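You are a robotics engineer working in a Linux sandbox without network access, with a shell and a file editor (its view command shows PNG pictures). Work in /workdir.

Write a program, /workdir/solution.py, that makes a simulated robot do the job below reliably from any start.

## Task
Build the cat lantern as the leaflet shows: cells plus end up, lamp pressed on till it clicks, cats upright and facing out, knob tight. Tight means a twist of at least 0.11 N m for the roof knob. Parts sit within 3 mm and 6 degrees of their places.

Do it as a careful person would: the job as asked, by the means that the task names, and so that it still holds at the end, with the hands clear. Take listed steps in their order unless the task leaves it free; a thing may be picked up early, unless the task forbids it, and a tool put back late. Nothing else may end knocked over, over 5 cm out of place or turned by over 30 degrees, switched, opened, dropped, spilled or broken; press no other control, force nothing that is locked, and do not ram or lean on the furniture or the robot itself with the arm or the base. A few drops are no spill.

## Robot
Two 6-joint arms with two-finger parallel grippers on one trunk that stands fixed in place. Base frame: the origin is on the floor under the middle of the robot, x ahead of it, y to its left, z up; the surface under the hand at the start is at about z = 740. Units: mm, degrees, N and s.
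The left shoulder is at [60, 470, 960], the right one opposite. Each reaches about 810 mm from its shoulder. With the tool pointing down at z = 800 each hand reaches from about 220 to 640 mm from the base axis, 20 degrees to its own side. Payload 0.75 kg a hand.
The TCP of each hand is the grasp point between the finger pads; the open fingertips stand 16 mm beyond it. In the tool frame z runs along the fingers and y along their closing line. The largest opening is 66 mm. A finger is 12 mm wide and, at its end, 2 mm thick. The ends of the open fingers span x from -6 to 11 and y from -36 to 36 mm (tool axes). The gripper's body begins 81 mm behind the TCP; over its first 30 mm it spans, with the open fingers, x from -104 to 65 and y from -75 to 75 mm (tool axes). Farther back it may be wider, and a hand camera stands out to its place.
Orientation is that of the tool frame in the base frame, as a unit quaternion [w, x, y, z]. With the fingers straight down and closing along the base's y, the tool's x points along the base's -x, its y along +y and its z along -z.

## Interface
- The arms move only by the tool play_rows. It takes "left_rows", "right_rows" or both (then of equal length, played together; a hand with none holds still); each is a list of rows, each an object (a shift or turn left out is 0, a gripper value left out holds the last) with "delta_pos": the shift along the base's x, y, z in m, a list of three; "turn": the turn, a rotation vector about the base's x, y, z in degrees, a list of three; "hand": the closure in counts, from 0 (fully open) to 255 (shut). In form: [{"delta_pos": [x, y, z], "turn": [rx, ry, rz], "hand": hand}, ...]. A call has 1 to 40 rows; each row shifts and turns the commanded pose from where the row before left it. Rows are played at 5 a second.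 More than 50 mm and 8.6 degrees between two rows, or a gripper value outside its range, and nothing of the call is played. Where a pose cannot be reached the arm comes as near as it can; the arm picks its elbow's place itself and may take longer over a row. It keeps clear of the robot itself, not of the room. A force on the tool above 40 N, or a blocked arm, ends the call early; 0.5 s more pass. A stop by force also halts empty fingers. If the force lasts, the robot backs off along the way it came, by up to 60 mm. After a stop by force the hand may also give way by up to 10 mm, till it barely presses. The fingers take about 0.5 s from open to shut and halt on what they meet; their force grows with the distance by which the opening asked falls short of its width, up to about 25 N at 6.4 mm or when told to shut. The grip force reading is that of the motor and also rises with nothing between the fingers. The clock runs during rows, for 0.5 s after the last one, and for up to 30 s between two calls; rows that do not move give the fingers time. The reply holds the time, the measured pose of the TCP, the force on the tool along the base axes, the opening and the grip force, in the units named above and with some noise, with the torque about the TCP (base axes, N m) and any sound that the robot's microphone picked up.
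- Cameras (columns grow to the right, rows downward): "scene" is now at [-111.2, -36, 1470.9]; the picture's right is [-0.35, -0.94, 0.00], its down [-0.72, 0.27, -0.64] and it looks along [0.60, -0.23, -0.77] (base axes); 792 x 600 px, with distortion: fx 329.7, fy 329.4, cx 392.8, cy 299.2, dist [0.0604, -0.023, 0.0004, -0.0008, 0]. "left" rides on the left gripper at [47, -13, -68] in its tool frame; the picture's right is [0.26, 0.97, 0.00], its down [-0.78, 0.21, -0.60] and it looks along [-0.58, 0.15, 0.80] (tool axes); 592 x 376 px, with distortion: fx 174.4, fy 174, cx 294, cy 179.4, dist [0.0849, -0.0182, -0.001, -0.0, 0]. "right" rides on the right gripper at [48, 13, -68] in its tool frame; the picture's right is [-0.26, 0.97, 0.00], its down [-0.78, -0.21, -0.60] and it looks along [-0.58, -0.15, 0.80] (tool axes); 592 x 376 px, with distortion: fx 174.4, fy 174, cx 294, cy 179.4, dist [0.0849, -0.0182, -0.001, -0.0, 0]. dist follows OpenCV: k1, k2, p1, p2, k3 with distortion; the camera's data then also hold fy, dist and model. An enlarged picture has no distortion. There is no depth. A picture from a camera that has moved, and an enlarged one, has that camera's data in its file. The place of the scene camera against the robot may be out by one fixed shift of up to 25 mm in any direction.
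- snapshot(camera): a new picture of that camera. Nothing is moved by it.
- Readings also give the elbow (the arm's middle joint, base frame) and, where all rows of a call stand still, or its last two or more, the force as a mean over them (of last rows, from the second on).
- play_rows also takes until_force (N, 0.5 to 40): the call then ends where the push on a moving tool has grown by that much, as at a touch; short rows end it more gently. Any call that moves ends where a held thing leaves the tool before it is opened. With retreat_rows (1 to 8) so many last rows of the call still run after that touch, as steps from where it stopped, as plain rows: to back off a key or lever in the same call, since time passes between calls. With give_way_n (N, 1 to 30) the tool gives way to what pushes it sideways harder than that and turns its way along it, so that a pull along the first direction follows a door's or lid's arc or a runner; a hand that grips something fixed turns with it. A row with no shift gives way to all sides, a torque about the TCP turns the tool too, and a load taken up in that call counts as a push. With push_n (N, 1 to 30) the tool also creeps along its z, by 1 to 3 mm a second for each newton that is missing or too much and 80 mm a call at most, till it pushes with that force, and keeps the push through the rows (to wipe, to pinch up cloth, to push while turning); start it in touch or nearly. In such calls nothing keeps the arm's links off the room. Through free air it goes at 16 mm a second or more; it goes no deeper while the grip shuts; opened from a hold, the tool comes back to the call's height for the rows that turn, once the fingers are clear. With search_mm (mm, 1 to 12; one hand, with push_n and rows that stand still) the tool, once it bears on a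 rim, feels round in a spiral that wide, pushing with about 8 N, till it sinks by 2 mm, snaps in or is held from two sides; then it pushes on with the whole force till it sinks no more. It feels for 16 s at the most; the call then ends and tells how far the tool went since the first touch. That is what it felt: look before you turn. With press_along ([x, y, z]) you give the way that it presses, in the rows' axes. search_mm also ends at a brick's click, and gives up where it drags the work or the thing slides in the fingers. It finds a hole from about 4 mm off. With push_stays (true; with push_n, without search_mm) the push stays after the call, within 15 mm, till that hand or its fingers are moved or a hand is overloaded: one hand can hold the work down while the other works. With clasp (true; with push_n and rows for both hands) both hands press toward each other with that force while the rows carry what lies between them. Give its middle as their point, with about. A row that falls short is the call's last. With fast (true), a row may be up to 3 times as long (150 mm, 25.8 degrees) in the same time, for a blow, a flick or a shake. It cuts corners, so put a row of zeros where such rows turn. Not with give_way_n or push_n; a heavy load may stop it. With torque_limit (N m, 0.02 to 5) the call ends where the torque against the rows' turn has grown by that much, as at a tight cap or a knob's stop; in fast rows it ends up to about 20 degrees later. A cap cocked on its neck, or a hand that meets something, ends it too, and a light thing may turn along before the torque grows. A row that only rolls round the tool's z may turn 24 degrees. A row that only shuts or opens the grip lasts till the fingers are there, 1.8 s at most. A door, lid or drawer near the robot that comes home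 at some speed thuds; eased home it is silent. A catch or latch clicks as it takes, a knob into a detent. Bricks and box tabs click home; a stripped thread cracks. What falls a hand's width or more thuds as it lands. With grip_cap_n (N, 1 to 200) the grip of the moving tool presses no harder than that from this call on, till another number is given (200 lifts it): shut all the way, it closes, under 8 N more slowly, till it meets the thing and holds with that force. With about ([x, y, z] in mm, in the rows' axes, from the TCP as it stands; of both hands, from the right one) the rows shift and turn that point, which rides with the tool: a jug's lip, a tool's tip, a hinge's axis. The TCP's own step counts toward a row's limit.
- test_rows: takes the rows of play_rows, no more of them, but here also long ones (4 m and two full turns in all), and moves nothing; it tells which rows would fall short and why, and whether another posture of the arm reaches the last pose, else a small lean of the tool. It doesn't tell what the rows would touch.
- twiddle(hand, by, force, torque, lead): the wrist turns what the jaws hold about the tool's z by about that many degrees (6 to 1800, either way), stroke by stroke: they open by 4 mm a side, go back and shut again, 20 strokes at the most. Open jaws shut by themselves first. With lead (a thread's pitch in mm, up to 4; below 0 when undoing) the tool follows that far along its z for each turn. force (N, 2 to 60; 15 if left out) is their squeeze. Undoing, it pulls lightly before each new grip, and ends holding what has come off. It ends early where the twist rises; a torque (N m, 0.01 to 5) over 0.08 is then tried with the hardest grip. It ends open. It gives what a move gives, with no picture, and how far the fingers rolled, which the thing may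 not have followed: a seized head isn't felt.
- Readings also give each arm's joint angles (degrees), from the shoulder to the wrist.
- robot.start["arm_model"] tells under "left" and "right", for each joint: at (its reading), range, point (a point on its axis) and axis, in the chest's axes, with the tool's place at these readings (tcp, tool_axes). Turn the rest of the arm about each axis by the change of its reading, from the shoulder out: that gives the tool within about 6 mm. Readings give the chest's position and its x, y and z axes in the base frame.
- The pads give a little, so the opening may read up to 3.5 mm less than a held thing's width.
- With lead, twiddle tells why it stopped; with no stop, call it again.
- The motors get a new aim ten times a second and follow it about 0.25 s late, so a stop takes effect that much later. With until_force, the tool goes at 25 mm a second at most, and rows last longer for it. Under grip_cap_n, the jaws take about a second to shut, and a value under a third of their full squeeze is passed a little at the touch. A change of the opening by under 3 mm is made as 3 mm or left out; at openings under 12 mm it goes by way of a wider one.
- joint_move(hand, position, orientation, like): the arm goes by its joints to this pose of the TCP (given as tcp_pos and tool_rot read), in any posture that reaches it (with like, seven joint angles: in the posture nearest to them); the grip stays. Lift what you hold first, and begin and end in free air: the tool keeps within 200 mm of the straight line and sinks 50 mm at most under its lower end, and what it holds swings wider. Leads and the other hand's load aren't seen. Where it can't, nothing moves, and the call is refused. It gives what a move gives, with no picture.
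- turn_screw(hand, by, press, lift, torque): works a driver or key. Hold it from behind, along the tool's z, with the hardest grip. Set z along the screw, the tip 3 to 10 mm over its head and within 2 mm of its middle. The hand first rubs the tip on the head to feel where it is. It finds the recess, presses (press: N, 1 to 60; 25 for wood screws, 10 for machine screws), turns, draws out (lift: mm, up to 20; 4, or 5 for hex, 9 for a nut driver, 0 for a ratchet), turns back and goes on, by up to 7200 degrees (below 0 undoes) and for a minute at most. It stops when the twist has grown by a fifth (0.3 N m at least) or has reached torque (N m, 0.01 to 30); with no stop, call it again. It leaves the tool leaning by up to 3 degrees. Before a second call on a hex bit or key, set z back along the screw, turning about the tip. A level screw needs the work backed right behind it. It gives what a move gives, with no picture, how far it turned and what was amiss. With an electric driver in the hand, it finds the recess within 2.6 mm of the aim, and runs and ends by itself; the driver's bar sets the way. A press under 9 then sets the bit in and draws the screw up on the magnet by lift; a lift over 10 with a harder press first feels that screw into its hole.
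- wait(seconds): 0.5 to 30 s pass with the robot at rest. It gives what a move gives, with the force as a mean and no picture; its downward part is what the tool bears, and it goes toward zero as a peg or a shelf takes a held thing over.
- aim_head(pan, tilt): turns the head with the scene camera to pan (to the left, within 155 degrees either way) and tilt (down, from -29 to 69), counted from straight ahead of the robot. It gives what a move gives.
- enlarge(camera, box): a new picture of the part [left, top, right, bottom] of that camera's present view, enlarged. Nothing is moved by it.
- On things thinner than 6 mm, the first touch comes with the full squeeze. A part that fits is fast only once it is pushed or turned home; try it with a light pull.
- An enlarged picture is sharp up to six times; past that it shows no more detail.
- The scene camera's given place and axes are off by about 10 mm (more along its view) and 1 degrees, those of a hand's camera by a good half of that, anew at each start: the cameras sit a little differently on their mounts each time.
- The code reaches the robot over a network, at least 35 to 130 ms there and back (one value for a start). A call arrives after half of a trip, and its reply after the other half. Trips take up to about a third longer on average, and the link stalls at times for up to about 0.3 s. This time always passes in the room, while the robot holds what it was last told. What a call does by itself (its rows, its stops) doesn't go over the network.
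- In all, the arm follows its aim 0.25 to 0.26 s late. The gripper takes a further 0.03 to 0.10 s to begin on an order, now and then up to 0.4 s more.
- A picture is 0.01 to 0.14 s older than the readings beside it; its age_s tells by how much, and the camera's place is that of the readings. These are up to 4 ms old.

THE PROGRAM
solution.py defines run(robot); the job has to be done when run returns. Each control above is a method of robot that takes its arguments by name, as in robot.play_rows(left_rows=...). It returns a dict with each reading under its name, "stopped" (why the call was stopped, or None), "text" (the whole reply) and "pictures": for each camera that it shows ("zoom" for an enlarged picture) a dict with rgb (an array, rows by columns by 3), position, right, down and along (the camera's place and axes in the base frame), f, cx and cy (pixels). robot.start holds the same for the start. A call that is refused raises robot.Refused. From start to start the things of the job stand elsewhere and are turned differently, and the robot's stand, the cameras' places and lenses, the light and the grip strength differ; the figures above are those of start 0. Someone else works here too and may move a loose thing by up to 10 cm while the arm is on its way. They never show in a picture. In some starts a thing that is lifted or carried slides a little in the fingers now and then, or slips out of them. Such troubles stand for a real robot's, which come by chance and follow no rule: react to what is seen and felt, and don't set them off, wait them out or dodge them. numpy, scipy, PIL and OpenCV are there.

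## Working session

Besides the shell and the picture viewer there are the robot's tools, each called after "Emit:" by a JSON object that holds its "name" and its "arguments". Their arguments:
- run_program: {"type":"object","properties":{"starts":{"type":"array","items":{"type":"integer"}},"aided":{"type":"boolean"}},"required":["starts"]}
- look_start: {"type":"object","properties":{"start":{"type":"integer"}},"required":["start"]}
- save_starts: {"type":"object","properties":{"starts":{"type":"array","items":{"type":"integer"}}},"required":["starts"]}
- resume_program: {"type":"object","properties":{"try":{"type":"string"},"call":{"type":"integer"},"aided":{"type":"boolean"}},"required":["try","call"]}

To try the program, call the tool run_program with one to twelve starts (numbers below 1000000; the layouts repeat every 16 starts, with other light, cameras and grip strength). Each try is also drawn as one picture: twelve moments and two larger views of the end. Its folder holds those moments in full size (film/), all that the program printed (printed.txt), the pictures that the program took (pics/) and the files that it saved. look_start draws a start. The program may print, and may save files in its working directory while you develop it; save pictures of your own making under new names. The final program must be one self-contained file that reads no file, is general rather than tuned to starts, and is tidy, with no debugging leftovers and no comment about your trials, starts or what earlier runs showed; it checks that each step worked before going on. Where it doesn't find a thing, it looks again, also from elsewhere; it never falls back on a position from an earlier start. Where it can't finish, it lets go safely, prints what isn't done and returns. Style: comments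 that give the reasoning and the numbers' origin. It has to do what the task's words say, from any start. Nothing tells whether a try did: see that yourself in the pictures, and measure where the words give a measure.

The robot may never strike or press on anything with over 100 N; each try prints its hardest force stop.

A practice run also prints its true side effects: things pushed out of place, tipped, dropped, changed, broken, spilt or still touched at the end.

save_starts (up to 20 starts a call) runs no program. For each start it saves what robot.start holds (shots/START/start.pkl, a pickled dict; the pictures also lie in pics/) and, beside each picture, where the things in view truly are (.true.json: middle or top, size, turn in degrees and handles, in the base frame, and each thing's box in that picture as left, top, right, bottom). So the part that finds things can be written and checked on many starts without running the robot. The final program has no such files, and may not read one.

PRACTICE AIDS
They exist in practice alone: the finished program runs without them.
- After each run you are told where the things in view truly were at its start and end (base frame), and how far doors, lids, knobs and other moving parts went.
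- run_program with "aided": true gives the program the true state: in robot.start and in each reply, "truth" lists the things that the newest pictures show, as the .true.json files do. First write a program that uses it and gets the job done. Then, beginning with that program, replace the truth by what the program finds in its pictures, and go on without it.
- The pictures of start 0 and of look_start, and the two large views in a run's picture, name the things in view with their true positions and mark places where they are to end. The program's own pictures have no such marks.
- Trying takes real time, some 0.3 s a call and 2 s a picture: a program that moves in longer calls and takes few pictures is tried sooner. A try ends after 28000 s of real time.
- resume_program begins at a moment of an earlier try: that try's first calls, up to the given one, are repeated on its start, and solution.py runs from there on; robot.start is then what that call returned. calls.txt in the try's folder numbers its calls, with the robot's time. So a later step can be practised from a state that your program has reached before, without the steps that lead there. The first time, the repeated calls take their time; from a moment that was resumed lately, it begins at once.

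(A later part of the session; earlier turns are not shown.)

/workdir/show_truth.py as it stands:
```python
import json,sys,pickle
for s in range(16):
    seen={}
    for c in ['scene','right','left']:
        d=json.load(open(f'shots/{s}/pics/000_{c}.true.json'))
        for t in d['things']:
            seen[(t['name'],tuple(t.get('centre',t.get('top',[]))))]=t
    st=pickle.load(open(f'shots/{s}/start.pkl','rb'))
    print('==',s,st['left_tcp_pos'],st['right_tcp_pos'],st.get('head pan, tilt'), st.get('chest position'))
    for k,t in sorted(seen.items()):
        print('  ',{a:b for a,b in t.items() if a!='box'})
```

View /workdir/pics/m0.png

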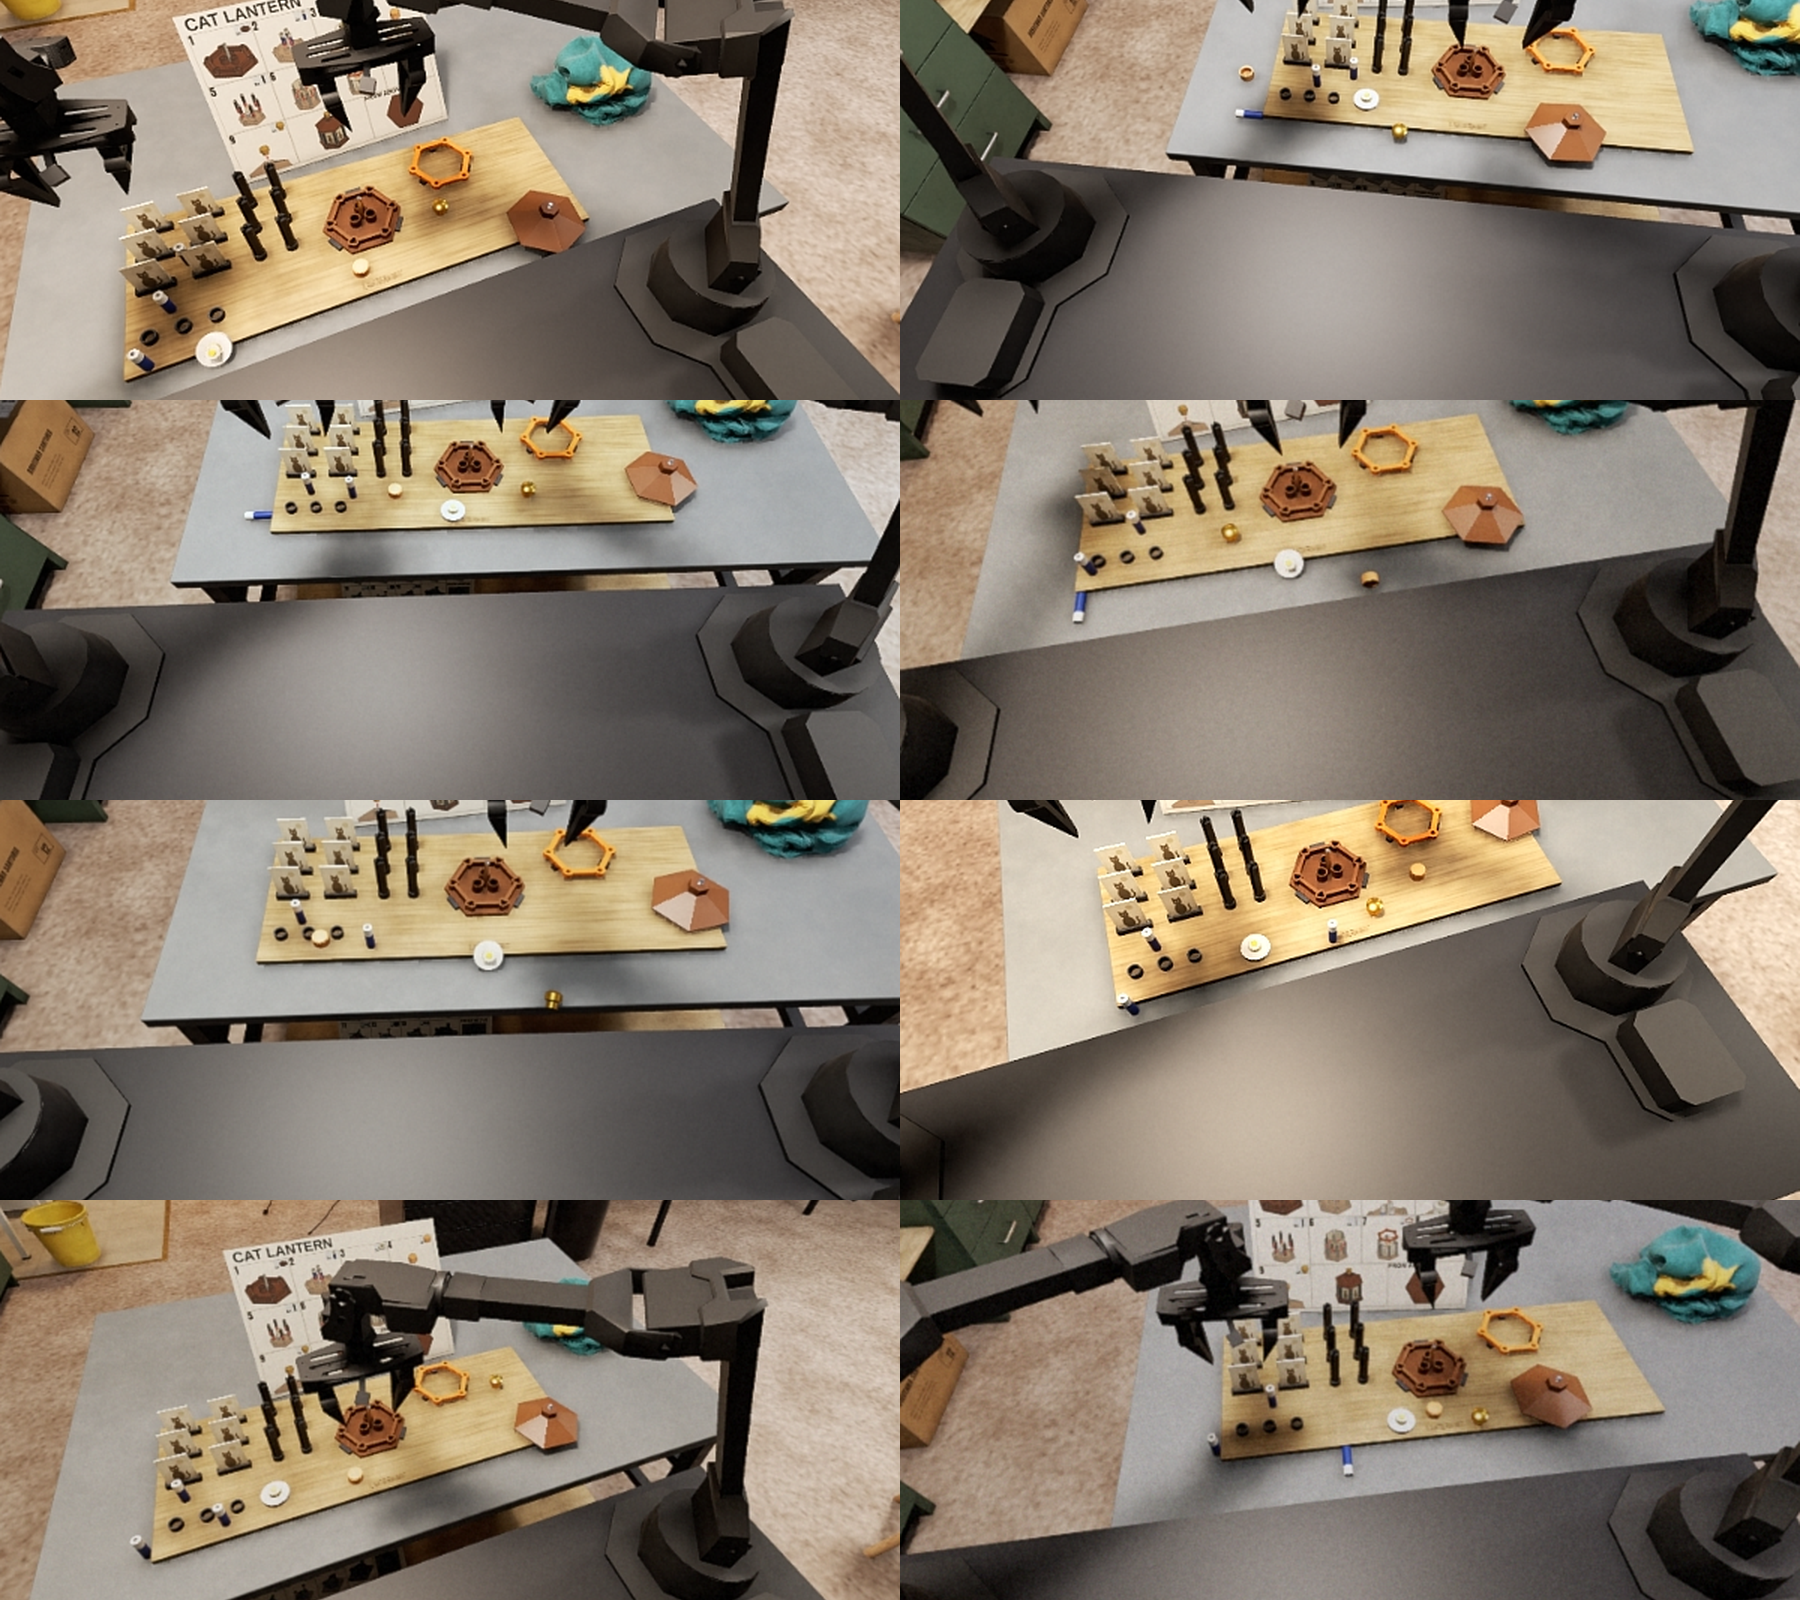

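View /workdir/pics/m1.png

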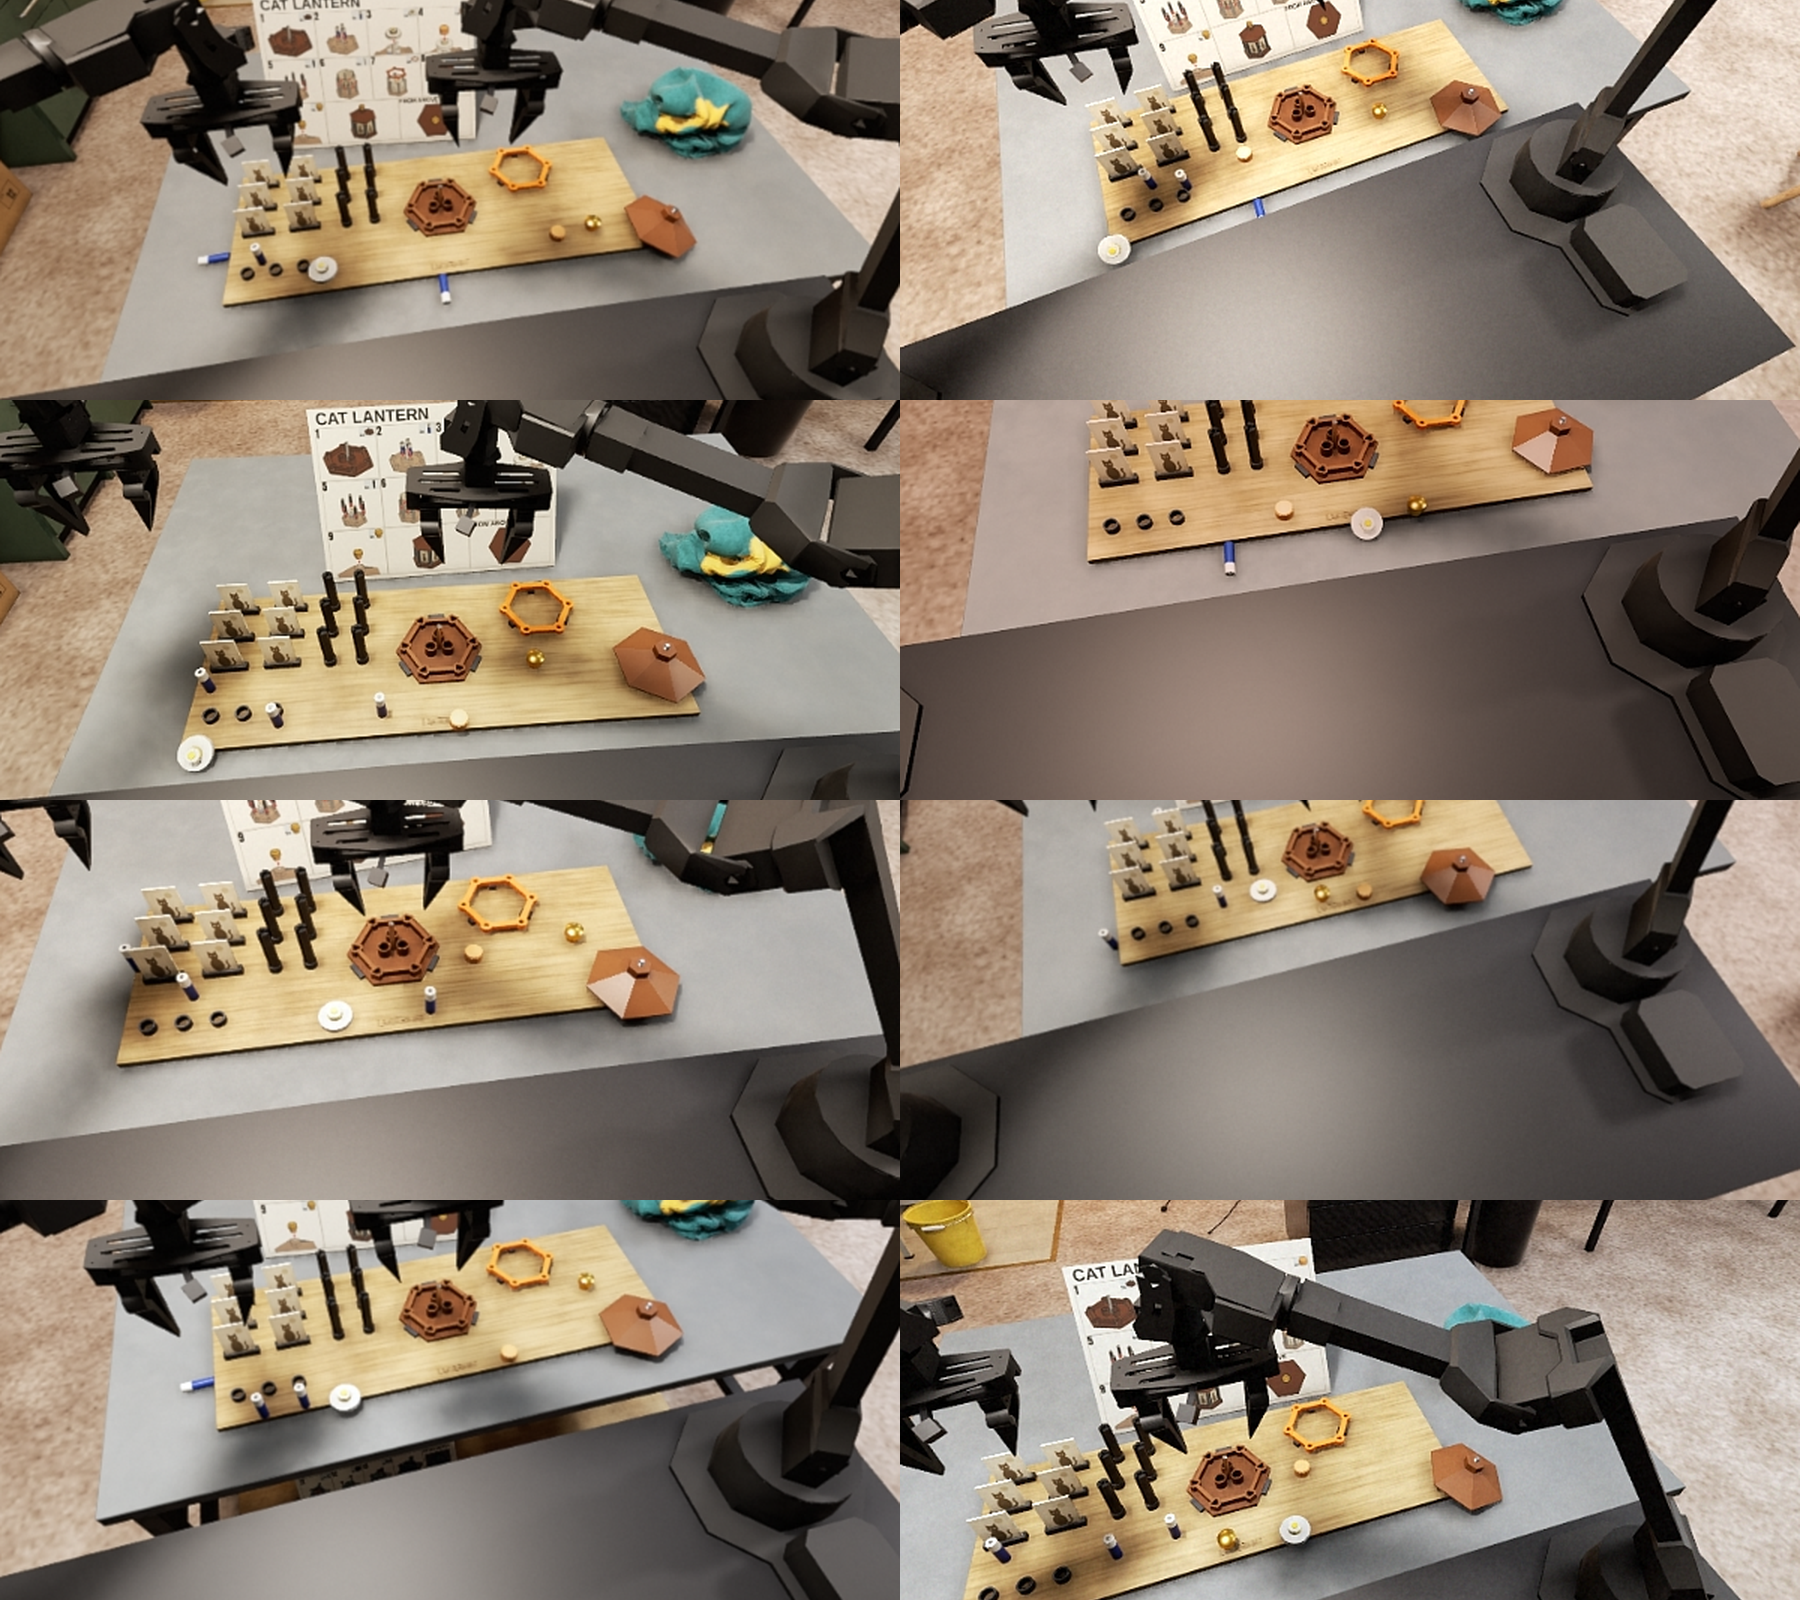

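```bash
cd /workdir; python3 show_truth.py | grep -v -e "cat panel" -e "corner post" | cut -c1-150; python3 show_truth.py | grep -e "==" -e "corner post" | awk '/==/{print; getline; print}' | cut -c1-100
cat > solution.py <<'E'
import numpy as np, pickle
from PIL import Image
def run(robot):
    s=robot.start
    def go(h,target):
        p=np.array(s[h+'_tcp_pos']); d=np.array(target)-p
        return d
    dl=go('left',[300,560,1080]); dr=go('right',[300,-560,1080])
    n=14
    r=robot.play_rows(left_rows=[{'delta_pos':list(dl/n/1000)}]*n,right_rows=[{'delta_pos':list(dr/n/1000)}]*n)
    print(r['text']); print(r.keys()); print(r['pictures'].keys())
    print(r.get('truth'))
    r=robot.aim_head(pan=-5,tilt=48)
    print(r['text']); print(r['pictures'].keys())
    r=robot.snapshot(camera='scene')
    print(r['text']);print(r.get('truth'))
    c=r['pictures']['scene']
    def proj(p):
        d=np.array(p)-c['position']
        z=d@c['along']
        return c['cx']+c['f']*(d@c['right'])/z, c['cy']+c['f']*(d@c['down'])/z
    for p,w in [((640,-70,860),110),((660,20,900),50),((660,-160,900),50),((620,20,810),50),((620,-160,810),50),((400,-70,770),45),((440,200,790),50),((440,70,790),50),((300,230,770),50),((460,-250,770),45),((300,-380,770),45)]:
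        u,v=proj(p)
        r=robot.enlarge(camera='scene',box=[int(u-w),int(v-w*.75),int(u+w),int(v+w*.75)])
        print(r['text']); print({k:(v if k!='rgb' else v.shape) for k,v in r['pictures']['zoom'].items()})
        print(r.get('truth'))
E
```

```text
== 0 [357.5, 215.7, 1019.9] [334.8, -112.4, 1049.8] [-20.6, 50.3] [0.0, -0.1, 960.0]
   {'name': 'alkaline cell', 'centre': [262.0, 258.0, 779.0], 'size': [14.0, 14.0, 50.0], 'yaw': -111.0, 'tilt': 0, 'foot_top_z': [754.0, 804.0]}
   {'name': 'alkaline cell', 'centre': [338.0, 227.0, 779.0], 'size': [14.0, 14.0, 50.0], 'yaw': -43.0, 'tilt': 0, 'foot_top_z': [754.0, 804.0]}
   {'name': 'alkaline cell', 'centre': [411.0, 197.0, 779.0], 'size': [14.0, 14.0, 50.0], 'yaw': 80.0, 'tilt': 0, 'foot_top_z': [754.0, 804.0]}
   {'name': 'lamp diffuser', 'centre': [298.0, -52.0, 763.0], 'size': [27.0, 27.0, 18.0], 'yaw': -141.0, 'tilt': 0, 'foot_top_z': [754.0, 772.0]}
== 1 [372.6, 187.9, 999.3] [272.6, -93.4, 1065.1] [5.6, 62.2] [-0.0, -0.2, 960.0]
   {'name': 'alkaline cell', 'centre': [358.0, 266.0, 747.0], 'size': [14.0, 14.0, 50.0], 'yaw': 180.0, 'tilt': 90, 'foot_top_z': [739.0, 755.0]}
   {'name': 'alkaline cell', 'centre': [434.0, 150.0, 779.0], 'size': [14.0, 14.0, 50.0], 'yaw': 111.0, 'tilt': 0, 'foot_top_z': [754.0, 804.0]}
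   {'name': 'alkaline cell', 'centre': [458.0, 84.0, 779.0], 'size': [14.0, 14.0, 50.0], 'yaw': 178.0, 'tilt': 0, 'foot_top_z': [754.0, 804.0]}
   {'name': 'lamp diffuser', 'centre': [449.0, 289.0, 749.0], 'size': [27.0, 27.0, 18.0], 'yaw': -128.0, 'tilt': 180, 'foot_top_z': [740.0, 758.0]}
== 2 [313.1, 163.4, 1048.9] [392.9, -139.5, 966.0] [-1.6, 60.7] [-0.0, -0.1, 960.1]
   {'name': 'alkaline cell', 'centre': [396.0, 316.0, 747.0], 'size': [14.0, 14.0, 50.0], 'yaw': 1.0, 'tilt': 90, 'foot_top_z': [739.0, 755.0]}
   {'name': 'alkaline cell', 'centre': [430.0, 144.0, 779.0], 'size': [14.0, 14.0, 50.0], 'yaw': -179.0, 'tilt': 0, 'foot_top_z': [754.0, 804.0]}
   {'name': 'alkaline cell', 'centre': [441.0, 223.0, 779.0], 'size': [14.0, 14.0, 50.0], 'yaw': 26.0, 'tilt': 0, 'foot_top_z': [754.0, 804.0]}
   {'name': 'lamp diffuser', 'centre': [434.0, 64.0, 763.0], 'size': [27.0, 27.0, 18.0], 'yaw': 21.0, 'tilt': 0, 'foot_top_z': [754.0, 772.0]}
== 3 [463.5, 335.2, 989.8] [284.5, -46.8, 1038.7] [-9.5, 60.3] [0.1, 0.0, 960.0]
   {'name': 'alkaline cell', 'centre': [278.0, 332.0, 747.0], 'size': [14.0, 14.0, 50.0], 'yaw': -92.0, 'tilt': 90, 'foot_top_z': [739.0, 755.0]}
   {'name': 'alkaline cell', 'centre': [335.0, 314.0, 779.0], 'size': [14.0, 14.0, 50.0], 'yaw': 32.0, 'tilt': 0, 'foot_top_z': [754.0, 804.0]}
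   {'name': 'alkaline cell', 'centre': [403.0, 240.0, 779.0], 'size': [14.0, 14.0, 50.0], 'yaw': -88.0, 'tilt': 0, 'foot_top_z': [754.0, 804.0]}
   {'name': 'lamp diffuser', 'centre': [246.0, -121.0, 753.0], 'size': [27.0, 27.0, 18.0], 'yaw': 85.0, 'tilt': 90, 'foot_top_z': [734.0, 772.0]}
== 4 [297.8, 744.8, 1068.6] [334.6, -111.0, 1026.9] [-2.0, 57.2] [-0.1, -0.2, 959.9]
   {'name': 'alkaline cell', 'centre': [378.0, 110.0, 779.0], 'size': [14.0, 14.0, 50.0], 'yaw': 32.0, 'tilt': 0, 'foot_top_z': [754.0, 804.0]}
   {'name': 'alkaline cell', 'centre': [430.0, 225.0, 779.0], 'size': [14.0, 14.0, 50.0], 'yaw': -180.0, 'tilt': 0, 'foot_top_z': [754.0, 804.0]}
   {'name': 'lamp diffuser', 'centre': [389.0, 190.0, 763.0], 'size': [27.0, 27.0, 18.0], 'yaw': -104.0, 'tilt': 0, 'foot_top_z': [754.0, 772.0]}
   {'name': 'top frame', 'centre': [556.0, -250.0, 767.0], 'size': [126.0, 112.0, 8.0], 'yaw': -90.0, 'tilt': 0, 'foot_top_z': [763.0, 771.0]}
== 5 [278.6, 75.0, 1089.8] [348.9, -229.9, 1006.1] [-17.5, 61.6] [0.0, -0.1, 960.1]
   {'name': 'alkaline cell', 'centre': [247.0, 170.0, 765.0], 'size': [14.0, 14.0, 50.0], 'yaw': 5.0, 'tilt': 0, 'foot_top_z': [740.0, 790.0]}
   {'name': 'alkaline cell', 'centre': [267.0, -149.0, 779.0], 'size': [14.0, 14.0, 50.0], 'yaw': -145.0, 'tilt': 0, 'foot_top_z': [754.0, 804.0]}
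   {'name': 'alkaline cell', 'centre': [337.0, 119.0, 779.0], 'size': [14.0, 14.0, 50.0], 'yaw': 29.0, 'tilt': 0, 'foot_top_z': [754.0, 804.0]}
   {'name': 'lamp diffuser', 'centre': [345.0, -324.0, 763.0], 'size': [27.0, 27.0, 18.0], 'yaw': 51.0, 'tilt': 0, 'foot_top_z': [754.0, 772.0]}
== 6 [317.7, 725.6, 1049.8] [334.8, -110.0, 992.0] [-20.2, 44.1] [0.1, 0.0, 960.0]
   {'name': 'alkaline cell', 'centre': [376.0, 249.0, 765.0], 'size': [14.0, 14.0, 50.0], 'yaw': -58.0, 'tilt': 0, 'foot_top_z': [740.0, 790.0]}
   {'name': 'alkaline cell', 'centre': [381.0, 134.0, 779.0], 'size': [14.0, 14.0, 50.0], 'yaw': -95.0, 'tilt': 0, 'foot_top_z': [754.0, 804.0]}
   {'name': 'alkaline cell', 'centre': [448.0, 193.0, 779.0], 'size': [14.0, 14.0, 50.0], 'yaw': 143.0, 'tilt': 0, 'foot_top_z': [754.0, 804.0]}
   {'name': 'lamp diffuser', 'centre': [393.0, -78.0, 763.0], 'size': [27.0, 27.0, 18.0], 'yaw': 24.0, 'tilt': 0, 'foot_top_z': [754.0, 772.0]}
== 7 [341.4, 86.3, 965.6] [360.1, -210.9, 1013.0] [-7.5, 50.3] [0.1, 0.0, 960.0]
   {'name': 'alkaline cell', 'centre': [279.0, -60.0, 747.0], 'size': [14.0, 14.0, 50.0], 'yaw': 87.0, 'tilt': 90, 'foot_top_z': [737.0, 757.0]}
   {'name': 'alkaline cell', 'centre': [325.0, 148.0, 765.0], 'size': [14.0, 14.0, 50.0], 'yaw': 14.0, 'tilt': 0, 'foot_top_z': [740.0, 790.0]}
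   {'name': 'alkaline cell', 'centre': [398.0, 53.0, 779.0], 'size': [14.0, 14.0, 50.0], 'yaw': 69.0, 'tilt': 0, 'foot_top_z': [754.0, 804.0]}
   {'name': 'lamp diffuser', 'centre': [348.0, -216.0, 763.0], 'size': [27.0, 27.0, 18.0], 'yaw': 142.0, 'tilt': 0, 'foot_top_z': [754.0, 772.0]}
== 8 [313.7, 163.6, 1049.7] [331.2, -122.0, 1050.3] [-8.6, 48.0] [0.1, 0.0, 960.0]
   {'name': 'alkaline cell', 'centre': [279.0, -63.0, 747.0], 'size': [14.0, 14.0, 50.0], 'yaw': -91.0, 'tilt': 90, 'foot_top_z': [737.0, 757.0]}
   {'name': 'alkaline cell', 'centre': [373.0, 234.0, 779.0], 'size': [14.0, 14.0, 50.0], 'yaw': -48.0, 'tilt': 0, 'foot_top_z': [754.0, 804.0]}
   {'name': 'alkaline cell', 'centre': [399.0, 318.0, 747.0], 'size': [14.0, 14.0, 50.0], 'yaw': 3.0, 'tilt': 90, 'foot_top_z': [739.0, 755.0]}
   {'name': 'lamp diffuser', 'centre': [348.0, -275.0, 763.0], 'size': [27.0, 27.0, 18.0], 'yaw': -78.0, 'tilt': 0, 'foot_top_z': [754.0, 772.0]}
== 9 [337.1, 102.9, 1005.9] [339.9, -242.7, 1046.7] [-22.7, 58.4] [0.1, 0.1, 959.9]
   {'name': 'alkaline cell', 'centre': [228.0, -45.0, 747.0], 'size': [14.0, 14.0, 50.0], 'yaw': -94.0, 'tilt': 90, 'foot_top_z': [739.0, 755.0]}
   {'name': 'alkaline cell', 'centre': [318.0, 55.0, 779.0], 'size': [14.0, 14.0, 50.0], 'yaw': -168.0, 'tilt': 0, 'foot_top_z': [754.0, 804.0]}
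   {'name': 'alkaline cell', 'centre': [343.0, 109.0, 779.0], 'size': [14.0, 14.0, 50.0], 'yaw': 10.0, 'tilt': 0, 'foot_top_z': [754.0, 804.0]}
   {'name': 'lamp diffuser', 'centre': [342.0, -53.0, 763.0], 'size': [27.0, 27.0, 18.0], 'yaw': 144.0, 'tilt': 0, 'foot_top_z': [754.0, 772.0]}
== 10 [387.5, 333.0, 1065.0] [345.1, -69.9, 1025.6] [-4.2, 47.7] [0.1, 0.0, 959.9]
   {'name': 'alkaline cell', 'centre': [284.0, 209.0, 779.0], 'size': [14.0, 14.0, 50.0], 'yaw': -177.0, 'tilt': 0, 'foot_top_z': [754.0, 804.0]}
   {'name': 'alkaline cell', 'centre': [287.0, 61.0, 779.0], 'size': [14.0, 14.0, 50.0], 'yaw': 7.0, 'tilt': 0, 'foot_top_z': [754.0, 804.0]}
   {'name': 'alkaline cell', 'centre': [349.0, 317.0, 779.0], 'size': [14.0, 14.0, 50.0], 'yaw': -146.0, 'tilt': 0, 'foot_top_z': [754.0, 804.0]}
   {'name': 'lamp diffuser', 'centre': [265.0, -49.0, 763.0], 'size': [27.0, 27.0, 18.0], 'yaw': -47.0, 'tilt': 0, 'foot_top_z': [754.0, 772.0]}
== 11 [322.8, 720.7, 1050.1] [325.2, -136.6, 1035.1] [-11.7, 61.8] [0.0, 0.1, 960.1]
   {'name': 'alkaline cell', 'centre': [278.0, 48.0, 747.0], 'size': [14.0, 14.0, 50.0], 'yaw': -93.0, 'tilt': 90, 'foot_top_z': [737.0, 757.0]}
   {'name': 'lamp diffuser', 'centre': [337.0, -38.0, 763.0], 'size': [27.0, 27.0, 18.0], 'yaw': -153.0, 'tilt': 0, 'foot_top_z': [754.0, 772.0]}
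   {'name': 'lantern roof', 'centre': [395.0, -466.0, 782.0], 'size': [136.0, 118.0, 56.0], 'yaw': -25.0, 'tilt': 0, 'foot_top_z': [754.0, 810.0]}
   {'name': 'top frame', 'centre': [506.0, -300.0, 767.0], 'size': [126.0, 112.0, 8.0], 'yaw': -90.0, 'tilt': 0, 'foot_top_z': [763.0, 771.0]}
== 12 [409.8, 321.5, 1010.2] [349.8, -33.7, 963.9] [-8.1, 53.7] [-0.0, -0.2, 960.0]
   {'name': 'alkaline cell', 'centre': [330.0, -71.0, 779.0], 'size': [14.0, 14.0, 50.0], 'yaw': 84.0, 'tilt': 0, 'foot_top_z': [754.0, 804.0]}
   {'name': 'alkaline cell', 'centre': [397.0, 253.0, 779.0], 'size': [14.0, 14.0, 50.0], 'yaw': -172.0, 'tilt': 0, 'foot_top_z': [754.0, 804.0]}
   {'name': 'alkaline cell', 'centre': [458.0, 335.0, 779.0], 'size': [14.0, 14.0, 50.0], 'yaw': 9.0, 'tilt': 0, 'foot_top_z': [754.0, 804.0]}
   {'name': 'lamp diffuser', 'centre': [414.0, -146.0, 763.0], 'size': [27.0, 27.0, 18.0], 'yaw': 18.0, 'tilt': 0, 'foot_top_z': [754.0, 772.0]}
== 13 [312.2, 165.7, 1080.4] [327.9, -129.3, 995.7] [-15.1, 62.9] [-0.0, 0.0, 960.1]
   {'name': 'alkaline cell', 'centre': [349.0, 249.0, 765.0], 'size': [14.0, 14.0, 50.0], 'yaw': -132.0, 'tilt': 0, 'foot_top_z': [740.0, 790.0]}
   {'name': 'alkaline cell', 'centre': [374.0, 58.0, 779.0], 'size': [14.0, 14.0, 50.0], 'yaw': 103.0, 'tilt': 0, 'foot_top_z': [754.0, 804.0]}
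   {'name': 'alkaline cell', 'centre': [573.0, 132.0, 779.0], 'size': [14.0, 14.0, 50.0], 'yaw': -9.0, 'tilt': 0, 'foot_top_z': [754.0, 804.0]}
   {'name': 'lamp diffuser', 'centre': [328.0, -186.0, 763.0], 'size': [27.0, 27.0, 18.0], 'yaw': 93.0, 'tilt': 0, 'foot_top_z': [754.0, 772.0]}
== 14 [333.3, 115.9, 1003.7] [328.5, -128.4, 1032.7] [-14.6, 53.9] [0.0, 0.1, 960.0]
   {'name': 'alkaline cell', 'centre': [361.0, 121.0, 779.0], 'size': [14.0, 14.0, 50.0], 'yaw': -56.0, 'tilt': 0, 'foot_top_z': [754.0, 804.0]}
   {'name': 'alkaline cell', 'centre': [362.0, 61.0, 779.0], 'size': [14.0, 14.0, 50.0], 'yaw': -113.0, 'tilt': 0, 'foot_top_z': [754.0, 804.0]}
   {'name': 'alkaline cell', 'centre': [447.0, 215.0, 747.0], 'size': [14.0, 14.0, 50.0], 'yaw': -178.0, 'tilt': 90, 'foot_top_z': [739.0, 755.0]}
   {'name': 'lamp diffuser', 'centre': [370.0, -264.0, 763.0], 'size': [27.0, 27.0, 18.0], 'yaw': -176.0, 'tilt': 0, 'foot_top_z': [754.0, 772.0]}
== 15 [358.7, 213.4, 1035.6] [287.6, -25.6, 1052.7] [-17.5, 43.6] [-0.0, -0.2, 960.1]
   {'name': 'alkaline cell', 'centre': [362.0, 144.0, 779.0], 'size': [14.0, 14.0, 50.0], 'yaw': 139.0, 'tilt': 0, 'foot_top_z': [754.0, 804.0]}
   {'name': 'alkaline cell', 'centre': [368.0, 61.0, 779.0], 'size': [14.0, 14.0, 50.0], 'yaw': 152.0, 'tilt': 0, 'foot_top_z': [754.0, 804.0]}
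   {'name': 'alkaline cell', 'centre': [406.0, 294.0, 779.0], 'size': [14.0, 14.0, 50.0], 'yaw': -131.0, 'tilt': 0, 'foot_top_z': [754.0, 804.0]}
   {'name': 'lamp diffuser', 'centre': [423.0, -149.0, 763.0], 'size': [27.0, 27.0, 18.0], 'yaw': 82.0, 'tilt': 0, 'foot_top_z': [754.0, 772.0]}
== 0 [357.5, 215.7, 1019.9] [334.8, -112.4, 1049.8] [-20.6, 50.3] [0.0, -0.1, 960.0]
   {'name': 'corner post', 'centre': [382.0, 42.0, 801.0], 'size': [17.0, 17.0, 90.0], 'yaw': -90.0,
== 1 [372.6, 187.9, 999.3] [272.6, -93.4, 1065.1] [5.6, 62.2] [-0.0, -0.2, 960.0]
   {'name': 'corner post', 'centre': [482.0, -8.0, 801.0], 'size': [17.0, 17.0, 90.0], 'yaw': -90.0,
== 2 [313.1, 163.4, 1048.9] [392.9, -139.5, 966.0] [-1.6, 60.7] [-0.0, -0.1, 960.1]
   {'name': 'corner post', 'centre': [482.0, 42.0, 801.0], 'size': [17.0, 17.0, 90.0], 'yaw': -90.0,
== 3 [463.5, 335.2, 989.8] [284.5, -46.8, 1038.7] [-9.5, 60.3] [0.1, 0.0, 960.0]
   {'name': 'corner post', 'centre': [432.0, 92.0, 801.0], 'size': [17.0, 17.0, 90.0], 'yaw': -90.0,
== 4 [297.8, 744.8, 1068.6] [334.6, -111.0, 1026.9] [-2.0, 57.2] [-0.1, -0.2, 959.9]
   {'name': 'corner post', 'centre': [482.0, 42.0, 801.0], 'size': [17.0, 17.0, 90.0], 'yaw': -90.0,
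== 5 [278.6, 75.0, 1089.8] [348.9, -229.9, 1006.1] [-17.5, 61.6] [0.0, -0.1, 960.1]
   {'name': 'corner post', 'centre': [382.0, -58.0, 801.0], 'size': [17.0, 17.0, 90.0], 'yaw': -90.0
== 6 [317.7, 725.6, 1049.8] [334.8, -110.0, 992.0] [-20.2, 44.1] [0.1, 0.0, 960.0]
   {'name': 'corner post', 'centre': [482.0, -8.0, 801.0], 'size': [17.0, 17.0, 90.0], 'yaw': -90.0,
== 7 [341.4, 86.3, 965.6] [360.1, -210.9, 1013.0] [-7.5, 50.3] [0.1, 0.0, 960.0]
   {'name': 'corner post', 'centre': [432.0, -108.0, 801.0], 'size': [17.0, 17.0, 90.0], 'yaw': -90.
== 8 [313.7, 163.6, 1049.7] [331.2, -122.0, 1050.3] [-8.6, 48.0] [0.1, 0.0, 960.0]
   {'name': 'corner post', 'centre': [432.0, 42.0, 801.0], 'size': [17.0, 17.0, 90.0], 'yaw': -90.0,
== 9 [337.1, 102.9, 1005.9] [339.9, -242.7, 1046.7] [-22.7, 58.4] [0.1, 0.1, 959.9]
   {'name': 'corner post', 'centre': [382.0, -58.0, 801.0], 'size': [17.0, 17.0, 90.0], 'yaw': -90.0
== 10 [387.5, 333.0, 1065.0] [345.1, -69.9, 1025.6] [-4.2, 47.7] [0.1, 0.0, 959.9]
   {'name': 'corner post', 'centre': [382.0, 92.0, 801.0], 'size': [17.0, 17.0, 90.0], 'yaw': -90.0,
== 11 [322.8, 720.7, 1050.1] [325.2, -136.6, 1035.1] [-11.7, 61.8] [0.0, 0.1, 960.1]
   {'name': 'corner post', 'centre': [432.0, -8.0, 801.0], 'size': [17.0, 17.0, 90.0], 'yaw': -90.0,
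== 12 [409.8, 321.5, 1010.2] [349.8, -33.7, 963.9] [-8.1, 53.7] [-0.0, -0.2, 960.0]
   {'name': 'corner post', 'centre': [432.0, 92.0, 801.0], 'size': [17.0, 17.0, 90.0], 'yaw': -90.0,
== 13 [312.2, 165.7, 1080.4] [327.9, -129.3, 995.7] [-15.1, 62.9] [-0.0, 0.0, 960.1]
   {'name': 'corner post', 'centre': [432.0, -8.0, 801.0], 'size': [17.0, 17.0, 90.0], 'yaw': -90.0,
== 14 [333.3, 115.9, 1003.7] [328.5, -128.4, 1032.7] [-14.6, 53.9] [0.0, 0.1, 960.0]
   {'name': 'corner post', 'centre': [482.0, -58.0, 801.0], 'size': [17.0, 17.0, 90.0], 'yaw': -90.0
== 15 [358.7, 213.4, 1035.6] [287.6, -25.6, 1052.7] [-17.5, 43.6] [-0.0, -0.2, 960.1]
   {'name': 'corner post', 'centre': [432.0, 92.0, 801.0], 'size': [17.0, 17.0, 90.0], 'yaw': -90.0,
```

Emit:
{"name": "run_program", "arguments": {"starts": [0], "aided": true}}

```text
start 0: the program ran to its end; ended at 6 s after 14 calls; force stops 0; side effects: none; picture: runs/002_start0/film.png
truly, at the start (base frame, mm): alkaline cell middle [262.0, 258.0, 779.0], turned -111.0 degrees; alkaline cell middle [338.0, 227.0, 779.0], turned -43.0 degrees; alkaline cell middle [411.0, 197.0, 779.0], turned 80.0 degrees; lamp diffuser middle [298.0, -52.0, 763.0], turned -141.0 degrees; corner post middle [382.0, 92.0, 801.0], turned -90.0 degrees; corner post middle [382.0, 42.0, 801.0], turned -90.0 degrees; corner post middle [437.0, 92.0, 801.0], turned -90.0 degrees; corner post middle [437.0, 42.0, 801.0], turned -90.0 degrees; corner post middle [492.0, 92.0, 801.0], turned -90.0 degrees; corner post middle [492.0, 42.0, 801.0], turned -90.0 degrees; cat panel middle [383.0, 245.0, 789.0], turned -90.0 degrees; cat panel middle [383.0, 165.0, 789.0], turned -90.0 degrees; cat panel middle [438.0, 245.0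, 789.0], turned -90.0 degrees; cat panel middle [438.0, 165.0, 789.0], turned -90.0 degrees; cat panel middle [493.0, 245.0, 789.0], turned -90.0 degrees; cat panel middle [493.0, 165.0, 789.0], turned -90.0 degrees
truly, at the end (base frame, mm): alkaline cell middle [262.0, 258.0, 779.0], turned -111.0 degrees; alkaline cell middle [338.0, 227.0, 779.0], turned -43.0 degrees; alkaline cell middle [411.0, 197.0, 779.0], turned 80.0 degrees; lamp diffuser middle [298.0, -52.0, 763.0], turned -141.0 degrees; corner post middle [382.0, 92.0, 801.0], turned -90.0 degrees; corner post middle [382.0, 42.0, 801.0], turned -90.0 degrees; corner post middle [437.0, 92.0, 801.0], turned -90.0 degrees; corner post middle [437.0, 42.0, 801.0], turned -90.0 degrees; corner post middle [492.0, 92.0, 801.0], turned -90.0 degrees; corner post middle [492.0, 42.0, 801.0], turned -90.0 degrees; cat panel middle [383.0, 245.0, 789.0], turned -90.0 degrees; cat panel middle [383.0, 165.0, 789.0], turned -90.0 degrees; cat panel middle [438.0, 245.0, 789.0], turned -90.0 degrees; cat panel middle [438.0, 165.0, 789.0], turned -90.0 degrees; cat panel middle [493.0, 245.0, 789.0], turned -90.0 degrees; cat panel middle [493.0, 165.0, 789.0], turned -90.0 degrees
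'position': array([-101.8,   -9.3, 1475. ]), 'right': array([-0.0882, -0.9961,  0.    ]), 'down': array([-0.7407,  0.0656, -0.6686]), 'along': array([ 0.666 , -0.059 , -0.7436]), 'f': 2925.7, 'cx': -789.2, 'cy': -225.8, 'age_s': 0.022, 'rgb': (600, 792, 3)}
[{'name': 'alkaline cell', 'centre': [262.0, 258.0, 779.0], 'size': [14.0, 14.0, 50.0], 'yaw': -111.0, 'tilt': 0, 'foot_top_z': [754.0, 804.0]}, {'name': 'alkaline cell', 'centre': [338.0, 227.0, 779.0], 'size': [14.0, 14.0, 50.0], 'yaw': -43.0, 'tilt': 0, 'foot_top_z': [754.0, 804.0]}, {'name': 'alkaline cell', 'centre': [411.0, 197.0, 779.0], 'size': [14.0, 14.0, 50.0], 'yaw': 80.0, 'tilt': 0, 'foot_top_z': [754.0, 804.0]}, {'name': 'lamp diffuser', 'centre': [298.0, -52.0, 763.0], 'size': [27.0, 27.0, 18.0], 'yaw': -141.0, 'tilt': 0, 'foot_top_z': [754.0, 772.0]}, {'name': 'corner post', 'centre': [382.0, 92.0, 801.0], 'size': [17.0, 17.0, 90.0], 'yaw': -90.0, 'tilt': 0, 'foot_top_z': [755.0, 846.0]}, {'name': 'corner post', 'centre': [382.0, 42.0, 801.0], 'size': [17.0, 17.0, 90.0], 'yaw': -90.0, 'tilt': 0, 'foot_top_z': [755.0, 846.0]}, {'name': 'corner post', 'centre': [437.0, 92.0, 801.0], 'size': [17.0, 17.0, 90.0], 'yaw': -90.0, 'tilt': 0, 'foot_top_z': [755.0, 846.0]}, {'name': 'corner post', 'centre': [437.0, 42.0, 801.0], 'size': [17.0, 17.0, 90.0], 'yaw': -90.0, 'tilt': 0, 'foot_top_z': [755.0, 846.0]}, {'name': 'corner post', 'centre': [492.0, 92.0, 801.0], 'size': [17.0, 17.0, 90.0], 'yaw': -90.0, 'tilt': 0, 'foot_top_z': [755.0, 846.0]}, {'name': 'corner post', 'centre': [492.0, 42.0, 801.0], 'size': [17.0, 17.0, 90.0], 'yaw': -90.0, 'tilt': 0, 'foot_top_z': [755.0, 846.0]}, {'name': 'cat panel', 'centre': [383.0, 245.0, 789.0], 'size': [46.0, 3.0, 71.0], 'yaw': -90.0, 'tilt': 2, 'foot_top_z': [754.0,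 825.0]}, {'name': 'cat panel', 'centre': [383.0, 165.0, 789.0], 'size': [46.0, 3.0, 71.0], 'yaw': -90.0, 'tilt': 2, 'foot_top_z': [754.0, 825.0]}, {'name': 'cat panel', 'centre': [438.0, 245.0, 789.0], 'size': [46.0, 3.0, 71.0], 'yaw': -90.0, 'tilt': 2, 'foot_top_z': [754.0, 825.0]}, {'name': 'cat panel', 'centre': [438.0, 165.0, 789.0], 'size': [46.0, 3.0, 71.0], 'yaw': -90.0, 'tilt': 2, 'foot_top_z': [754.0, 825.0]}, {'name': 'cat panel', 'centre': [493.0, 245.0, 789.0], 'size': [46.0, 3.0, 71.0], 'yaw': -90.0, 'tilt': 2, 'foot_top_z': [754.0, 825.0]}, {'name': 'cat panel', 'centre': [493.0, 165.0, 789.0], 'size': [46.0, 3.0, 71.0], 'yaw': -90.0, 'tilt': 2, 'foot_top_z': [754.0, 825.0]}]
```

```bash
cd /workdir; ls runs runs/002_start0 runs/002_start0/*/; cat runs/002_start0/calls.txt; grep -v "^\[{" runs/002_start0/printed.txt | head -90
```

```text
runs:
002_start0

runs/002_start0:
calls.txt
film
film.png
pics
printed.txt
solution.py

runs/002_start0/film/:
00_0s.png
01_0s.png
02_0s.png
03_5s.png
04_5s.png
05_5s.png
06_5s.png
07_5s.png
08_5s.png
09_6s.png
10_6s.png
11_6s.png

runs/002_start0/pics/:
000_left.json
000_left.png
000_right.json
000_right.png
000_scene.json
000_scene.png
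003_scene.json
003_scene.png
004_zoom.json
004_zoom.png
005_zoom.json
005_zoom.png
006_zoom.json
006_zoom.png
007_zoom.json
007_zoom.png
008_zoom.json
008_zoom.png
009_zoom.json
009_zoom.png
010_zoom.json
010_zoom.png
011_zoom.json
011_zoom.png
012_zoom.json
012_zoom.png
013_zoom.json
013_zoom.png
014_zoom.json
014_zoom.png
1 3.4 s play_rows
2 4.6 s aim_head
3 4.7 s snapshot
4 4.8 s enlarge
5 4.9 s enlarge
6 5.0 s enlarge
7 5.0 s enlarge
8 5.1 s enlarge
9 5.2 s enlarge
10 5.3 s enlarge
11 5.4 s enlarge
12 5.5 s enlarge
13 5.6 s enlarge
14 5.7 s enlarge
t: 3.4
left_tcp_pos: [299.5, 556.6, 1080.0]
left_tool_rot: [-0.008, 0.001, 1.0, -0.005]
left_ft_force: [-6.9, -2.1, -6.8]
left_torque: [-0.02, -0.29, 0.02]
left_gripper_width: 66.0
left_finger_force: 0.0
left_joint angles: [-20.1, -19.0, 0.0, 105.8, 0.3, 94.3, -20.3]
left_elbow: [20.9, 456.1, 1263.0]
right_tcp_pos: [298.2, -559.1, 1084.2]
right_tool_rot: [-0.004, -0.002, 1.0, 0.003]
right_ft_force: [-5.8, 2.5, -5.3]
right_torque: [-0.14, -0.18, -0.03]
right_gripper_width: 66.0
right_finger_force: 0.1
right_joint angles: [-20.6, -19.3, 0.0, 105.2, 0.1, 94.7, -20.8]
right_elbow: [19.9, -455.0, 1263.0]
left joints allow a turn about the tool's z of: [150.0, -190.0]
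right joints allow a turn about the tool's z of: [190.0, -150.0]
chest position: [0.0, -0.1, 960.0]
chest axes: [[1.0, 0.0, 0.0], [0.0, 1.0, 0.0], [0.0, 0.0, 1.0]]
head pan, tilt: [-20.6, 50.3]
dict_keys(['stopped', 'text', 't', 'left_tcp_pos', 'left_tool_rot', 'left_ft_force', 'left_torque', 'left_gripper_width', 'left_finger_force', 'left_joint angles', 'left_elbow', 'right_tcp_pos', 'right_tool_rot', 'right_ft_force', 'right_torque', 'right_gripper_width', 'right_finger_force', 'right_joint angles', 'right_elbow', "left joints allow a turn about the tool's z of", "right joints allow a turn about the tool's z of", 'chest position', 'chest axes', 'head pan, tilt', 'truth', 'pictures'])
dict_keys([])
t: 4.6
left_tcp_pos: [299.6, 556.7, 1080.3]
left_tool_rot: [-0.008, 0.002, 1.0, -0.005]
left_ft_force: [-4.4, -1.9, -6.8]
left_torque: [0.06, -0.26, 0.0]
left_gripper_width: 66.0
left_finger_force: 0.1
left_joint angles: [-20.1, -19.0, 0.0, 105.7, 0.3, 94.3, -20.3]
left_elbow: [20.9, 456.1, 1263.0]
right_tcp_pos: [298.6, -559.2, 1084.3]
right_tool_rot: [-0.004, -0.002, 1.0, 0.003]
right_ft_force: [-5.0, 2.4, -5.3]
right_torque: [-0.17, -0.18, -0.02]
right_gripper_width: 66.0
right_finger_force: 0.1
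right_joint angles: [-20.6, -19.2, 0.0, 105.1, 0.2, 94.7, -20.9]
right_elbow: [19.9, -455.0, 1263.0]
chest position: [0.0, -0.1, 960.0]
chest axes: [[1.0, 0.0, 0.0], [0.0, 1.0, 0.0], [0.0, 0.0, 1.0]]
head pan, tilt: [-5.1, 48.0]
dict_keys([])
taken
3.62 times; it has an f, cx and cy of its own
{'position': array([-101.8,   -9.3, 1475. ]), 'right': array([-0.0882, -0.9961,  0.    ]), 'down': array([-0.7407,  0.0656, -0.6686]), 'along': array([ 0.666 , -0.059 , -0.7436]), 'f': 1195.1, 'cx': 402.0, 'cy': 478.5, 'age_s': 0.034, 'rgb': (600, 792, 3)}
7.95 times; it has an f, cx and cy of its own
{'position': array([-101.8,   -9.3, 1475. ]), 'right': array([-0.0882, -0.9961,  0.    ]), 'down': array([-0.7407,  0.0656, -0.6686]), 'along': array([ 0.666 , -0.059 , -0.7436]), 'f': 2622.5, 'cx': 671.0, 'cy': 804.9, 'age_s': 0.047, 'rgb': (600, 792, 3)}
7.94 times; it has an f, cx and cy of its own
{'position': array([-101.8,   -9.3, 1475. ]), 'right': array([-0.0882, -0.9961,  0.    ]), 'down': array([-0.7407,  0.0656, -0.6686]), 'along': array([ 0.666 , -0.059 , -0.7436]), 'f': 2618.3, 'cx': 172.7, 'cy': 827.6, 'age_s': 0.037, 'rgb': (600, 792, 3)}
7.94 times; it has an f, cx and cy of its own
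{'position': array([-101.8,   -9.3, 1475. ]), 'right': array([-0.0882, -0.9961,  0.    ]), 'down': array([-0.7407,  0.0656, -0.6686]), 'along': array([ 0.666 , -0.059 , -0.7436]), 'f': 2618.3, 'cx': 647.1, 'cy': 543.7, 'age_s': 0.027, 'rgb': (600, 792, 3)}
7.94 times; it has an f, cx and cy of its own
{'position': array([-101.8,   -9.3, 1475. ]), 'right': array([-0.0882, -0.9961,  0.    ]), 'down': array([-0.7407,  0.0656, -0.6686]), 'along': array([ 0.666 , -0.059 , -0.7436]), 'f': 2618.3, 'cx': 172.7, 'cy': 567.2, 'age_s': 0.027, 'rgb': (600, 792, 3)}
8.81 times; it has an f, cx and cy of its own
{'position': array([-101.8,   -9.3, 1475. ]), 'right': array([-0.0882, -0.9961,  0.    ]), 'down': array([-0.7407,  0.0656, -0.6686]), 'along': array([ 0.666 , -0.059 , -0.7436]), 'f': 2904.9, 'cx': 350.1, 'cy': -19.1, 'age_s': 0.027, 'rgb': (600, 792, 3)}
8.03 times; it has an f, cx and cy of its own
{'position': array([-101.8,   -9.3, 1475. ]), 'right': array([-0.0882, -0.9961,  0.    ]), 'down': array([-0.7407,  0.0656, -0.6686]), 'along': array([ 0.666 , -0.059 , -0.7436]), 'f': 2647.2, 'cx': 1181.2, 'cy': 89.8, 'age_s': 0.016, 'rgb': (600, 792, 3)}
7.97 times; it has an f, cx and cy of its own
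{'position': array([-101.8,   -9.3, 1475. ]), 'right': array([-0.0882, -0.9961,  0.    ]), 'down': array([-0.7407,  0.0656, -0.6686]), 'along': array([ 0.666 , -0.059 , -0.7436]), 'f': 2626.8, 'cx': 782.3, 'cy': 115.0, 'age_s': 0.04, 'rgb': (600, 792, 3)}
8.05 times; it has an f, cx and cy of its own
{'position': array([-101.8,   -9.3, 1475. ]), 'right': array([-0.0882, -0.9961,  0.    ]), 'down': array([-0.7407,  0.0656, -0.6686]), 'along': array([ 0.666 , -0.059 , -0.7436]), 'f': 2652.9, 'cx': 1322.8, 'cy': -339.3, 'age_s': 0.019, 'rgb': (600, 792, 3)}
8.83 times; it has an f, cx and cy of its own
{'position': array([-101.8,   -9.3, 1475. ]), 'right': array([-0.0882, -0.9961,  0.    ]), 'down': array([-0.7407,  0.0656, -0.6686]), 'along': array([ 0.666 , -0.059 , -0.7436]), 'f': 2911.9, 'cx': -203.4, 'cy': 178.6, 'age_s': 0.043, 'rgb': (600, 792, 3)}
8.87 times; it has an f, cx and cy of its own
{'position': array([-101.8,   -9.3, 1475. ]), 'right': array([-0.0882, -0.9961,  0.    ]), 'down': array([-0.7407,  0.0656, -0.6686]), 'along': array([ 0.666 , -0.059 , -0.7436]), 'f': 2925.7, 'cx': -789.2, 'cy': -225.8, 'age_s': 0.022, 'rgb': (600, 792, 3)}
```

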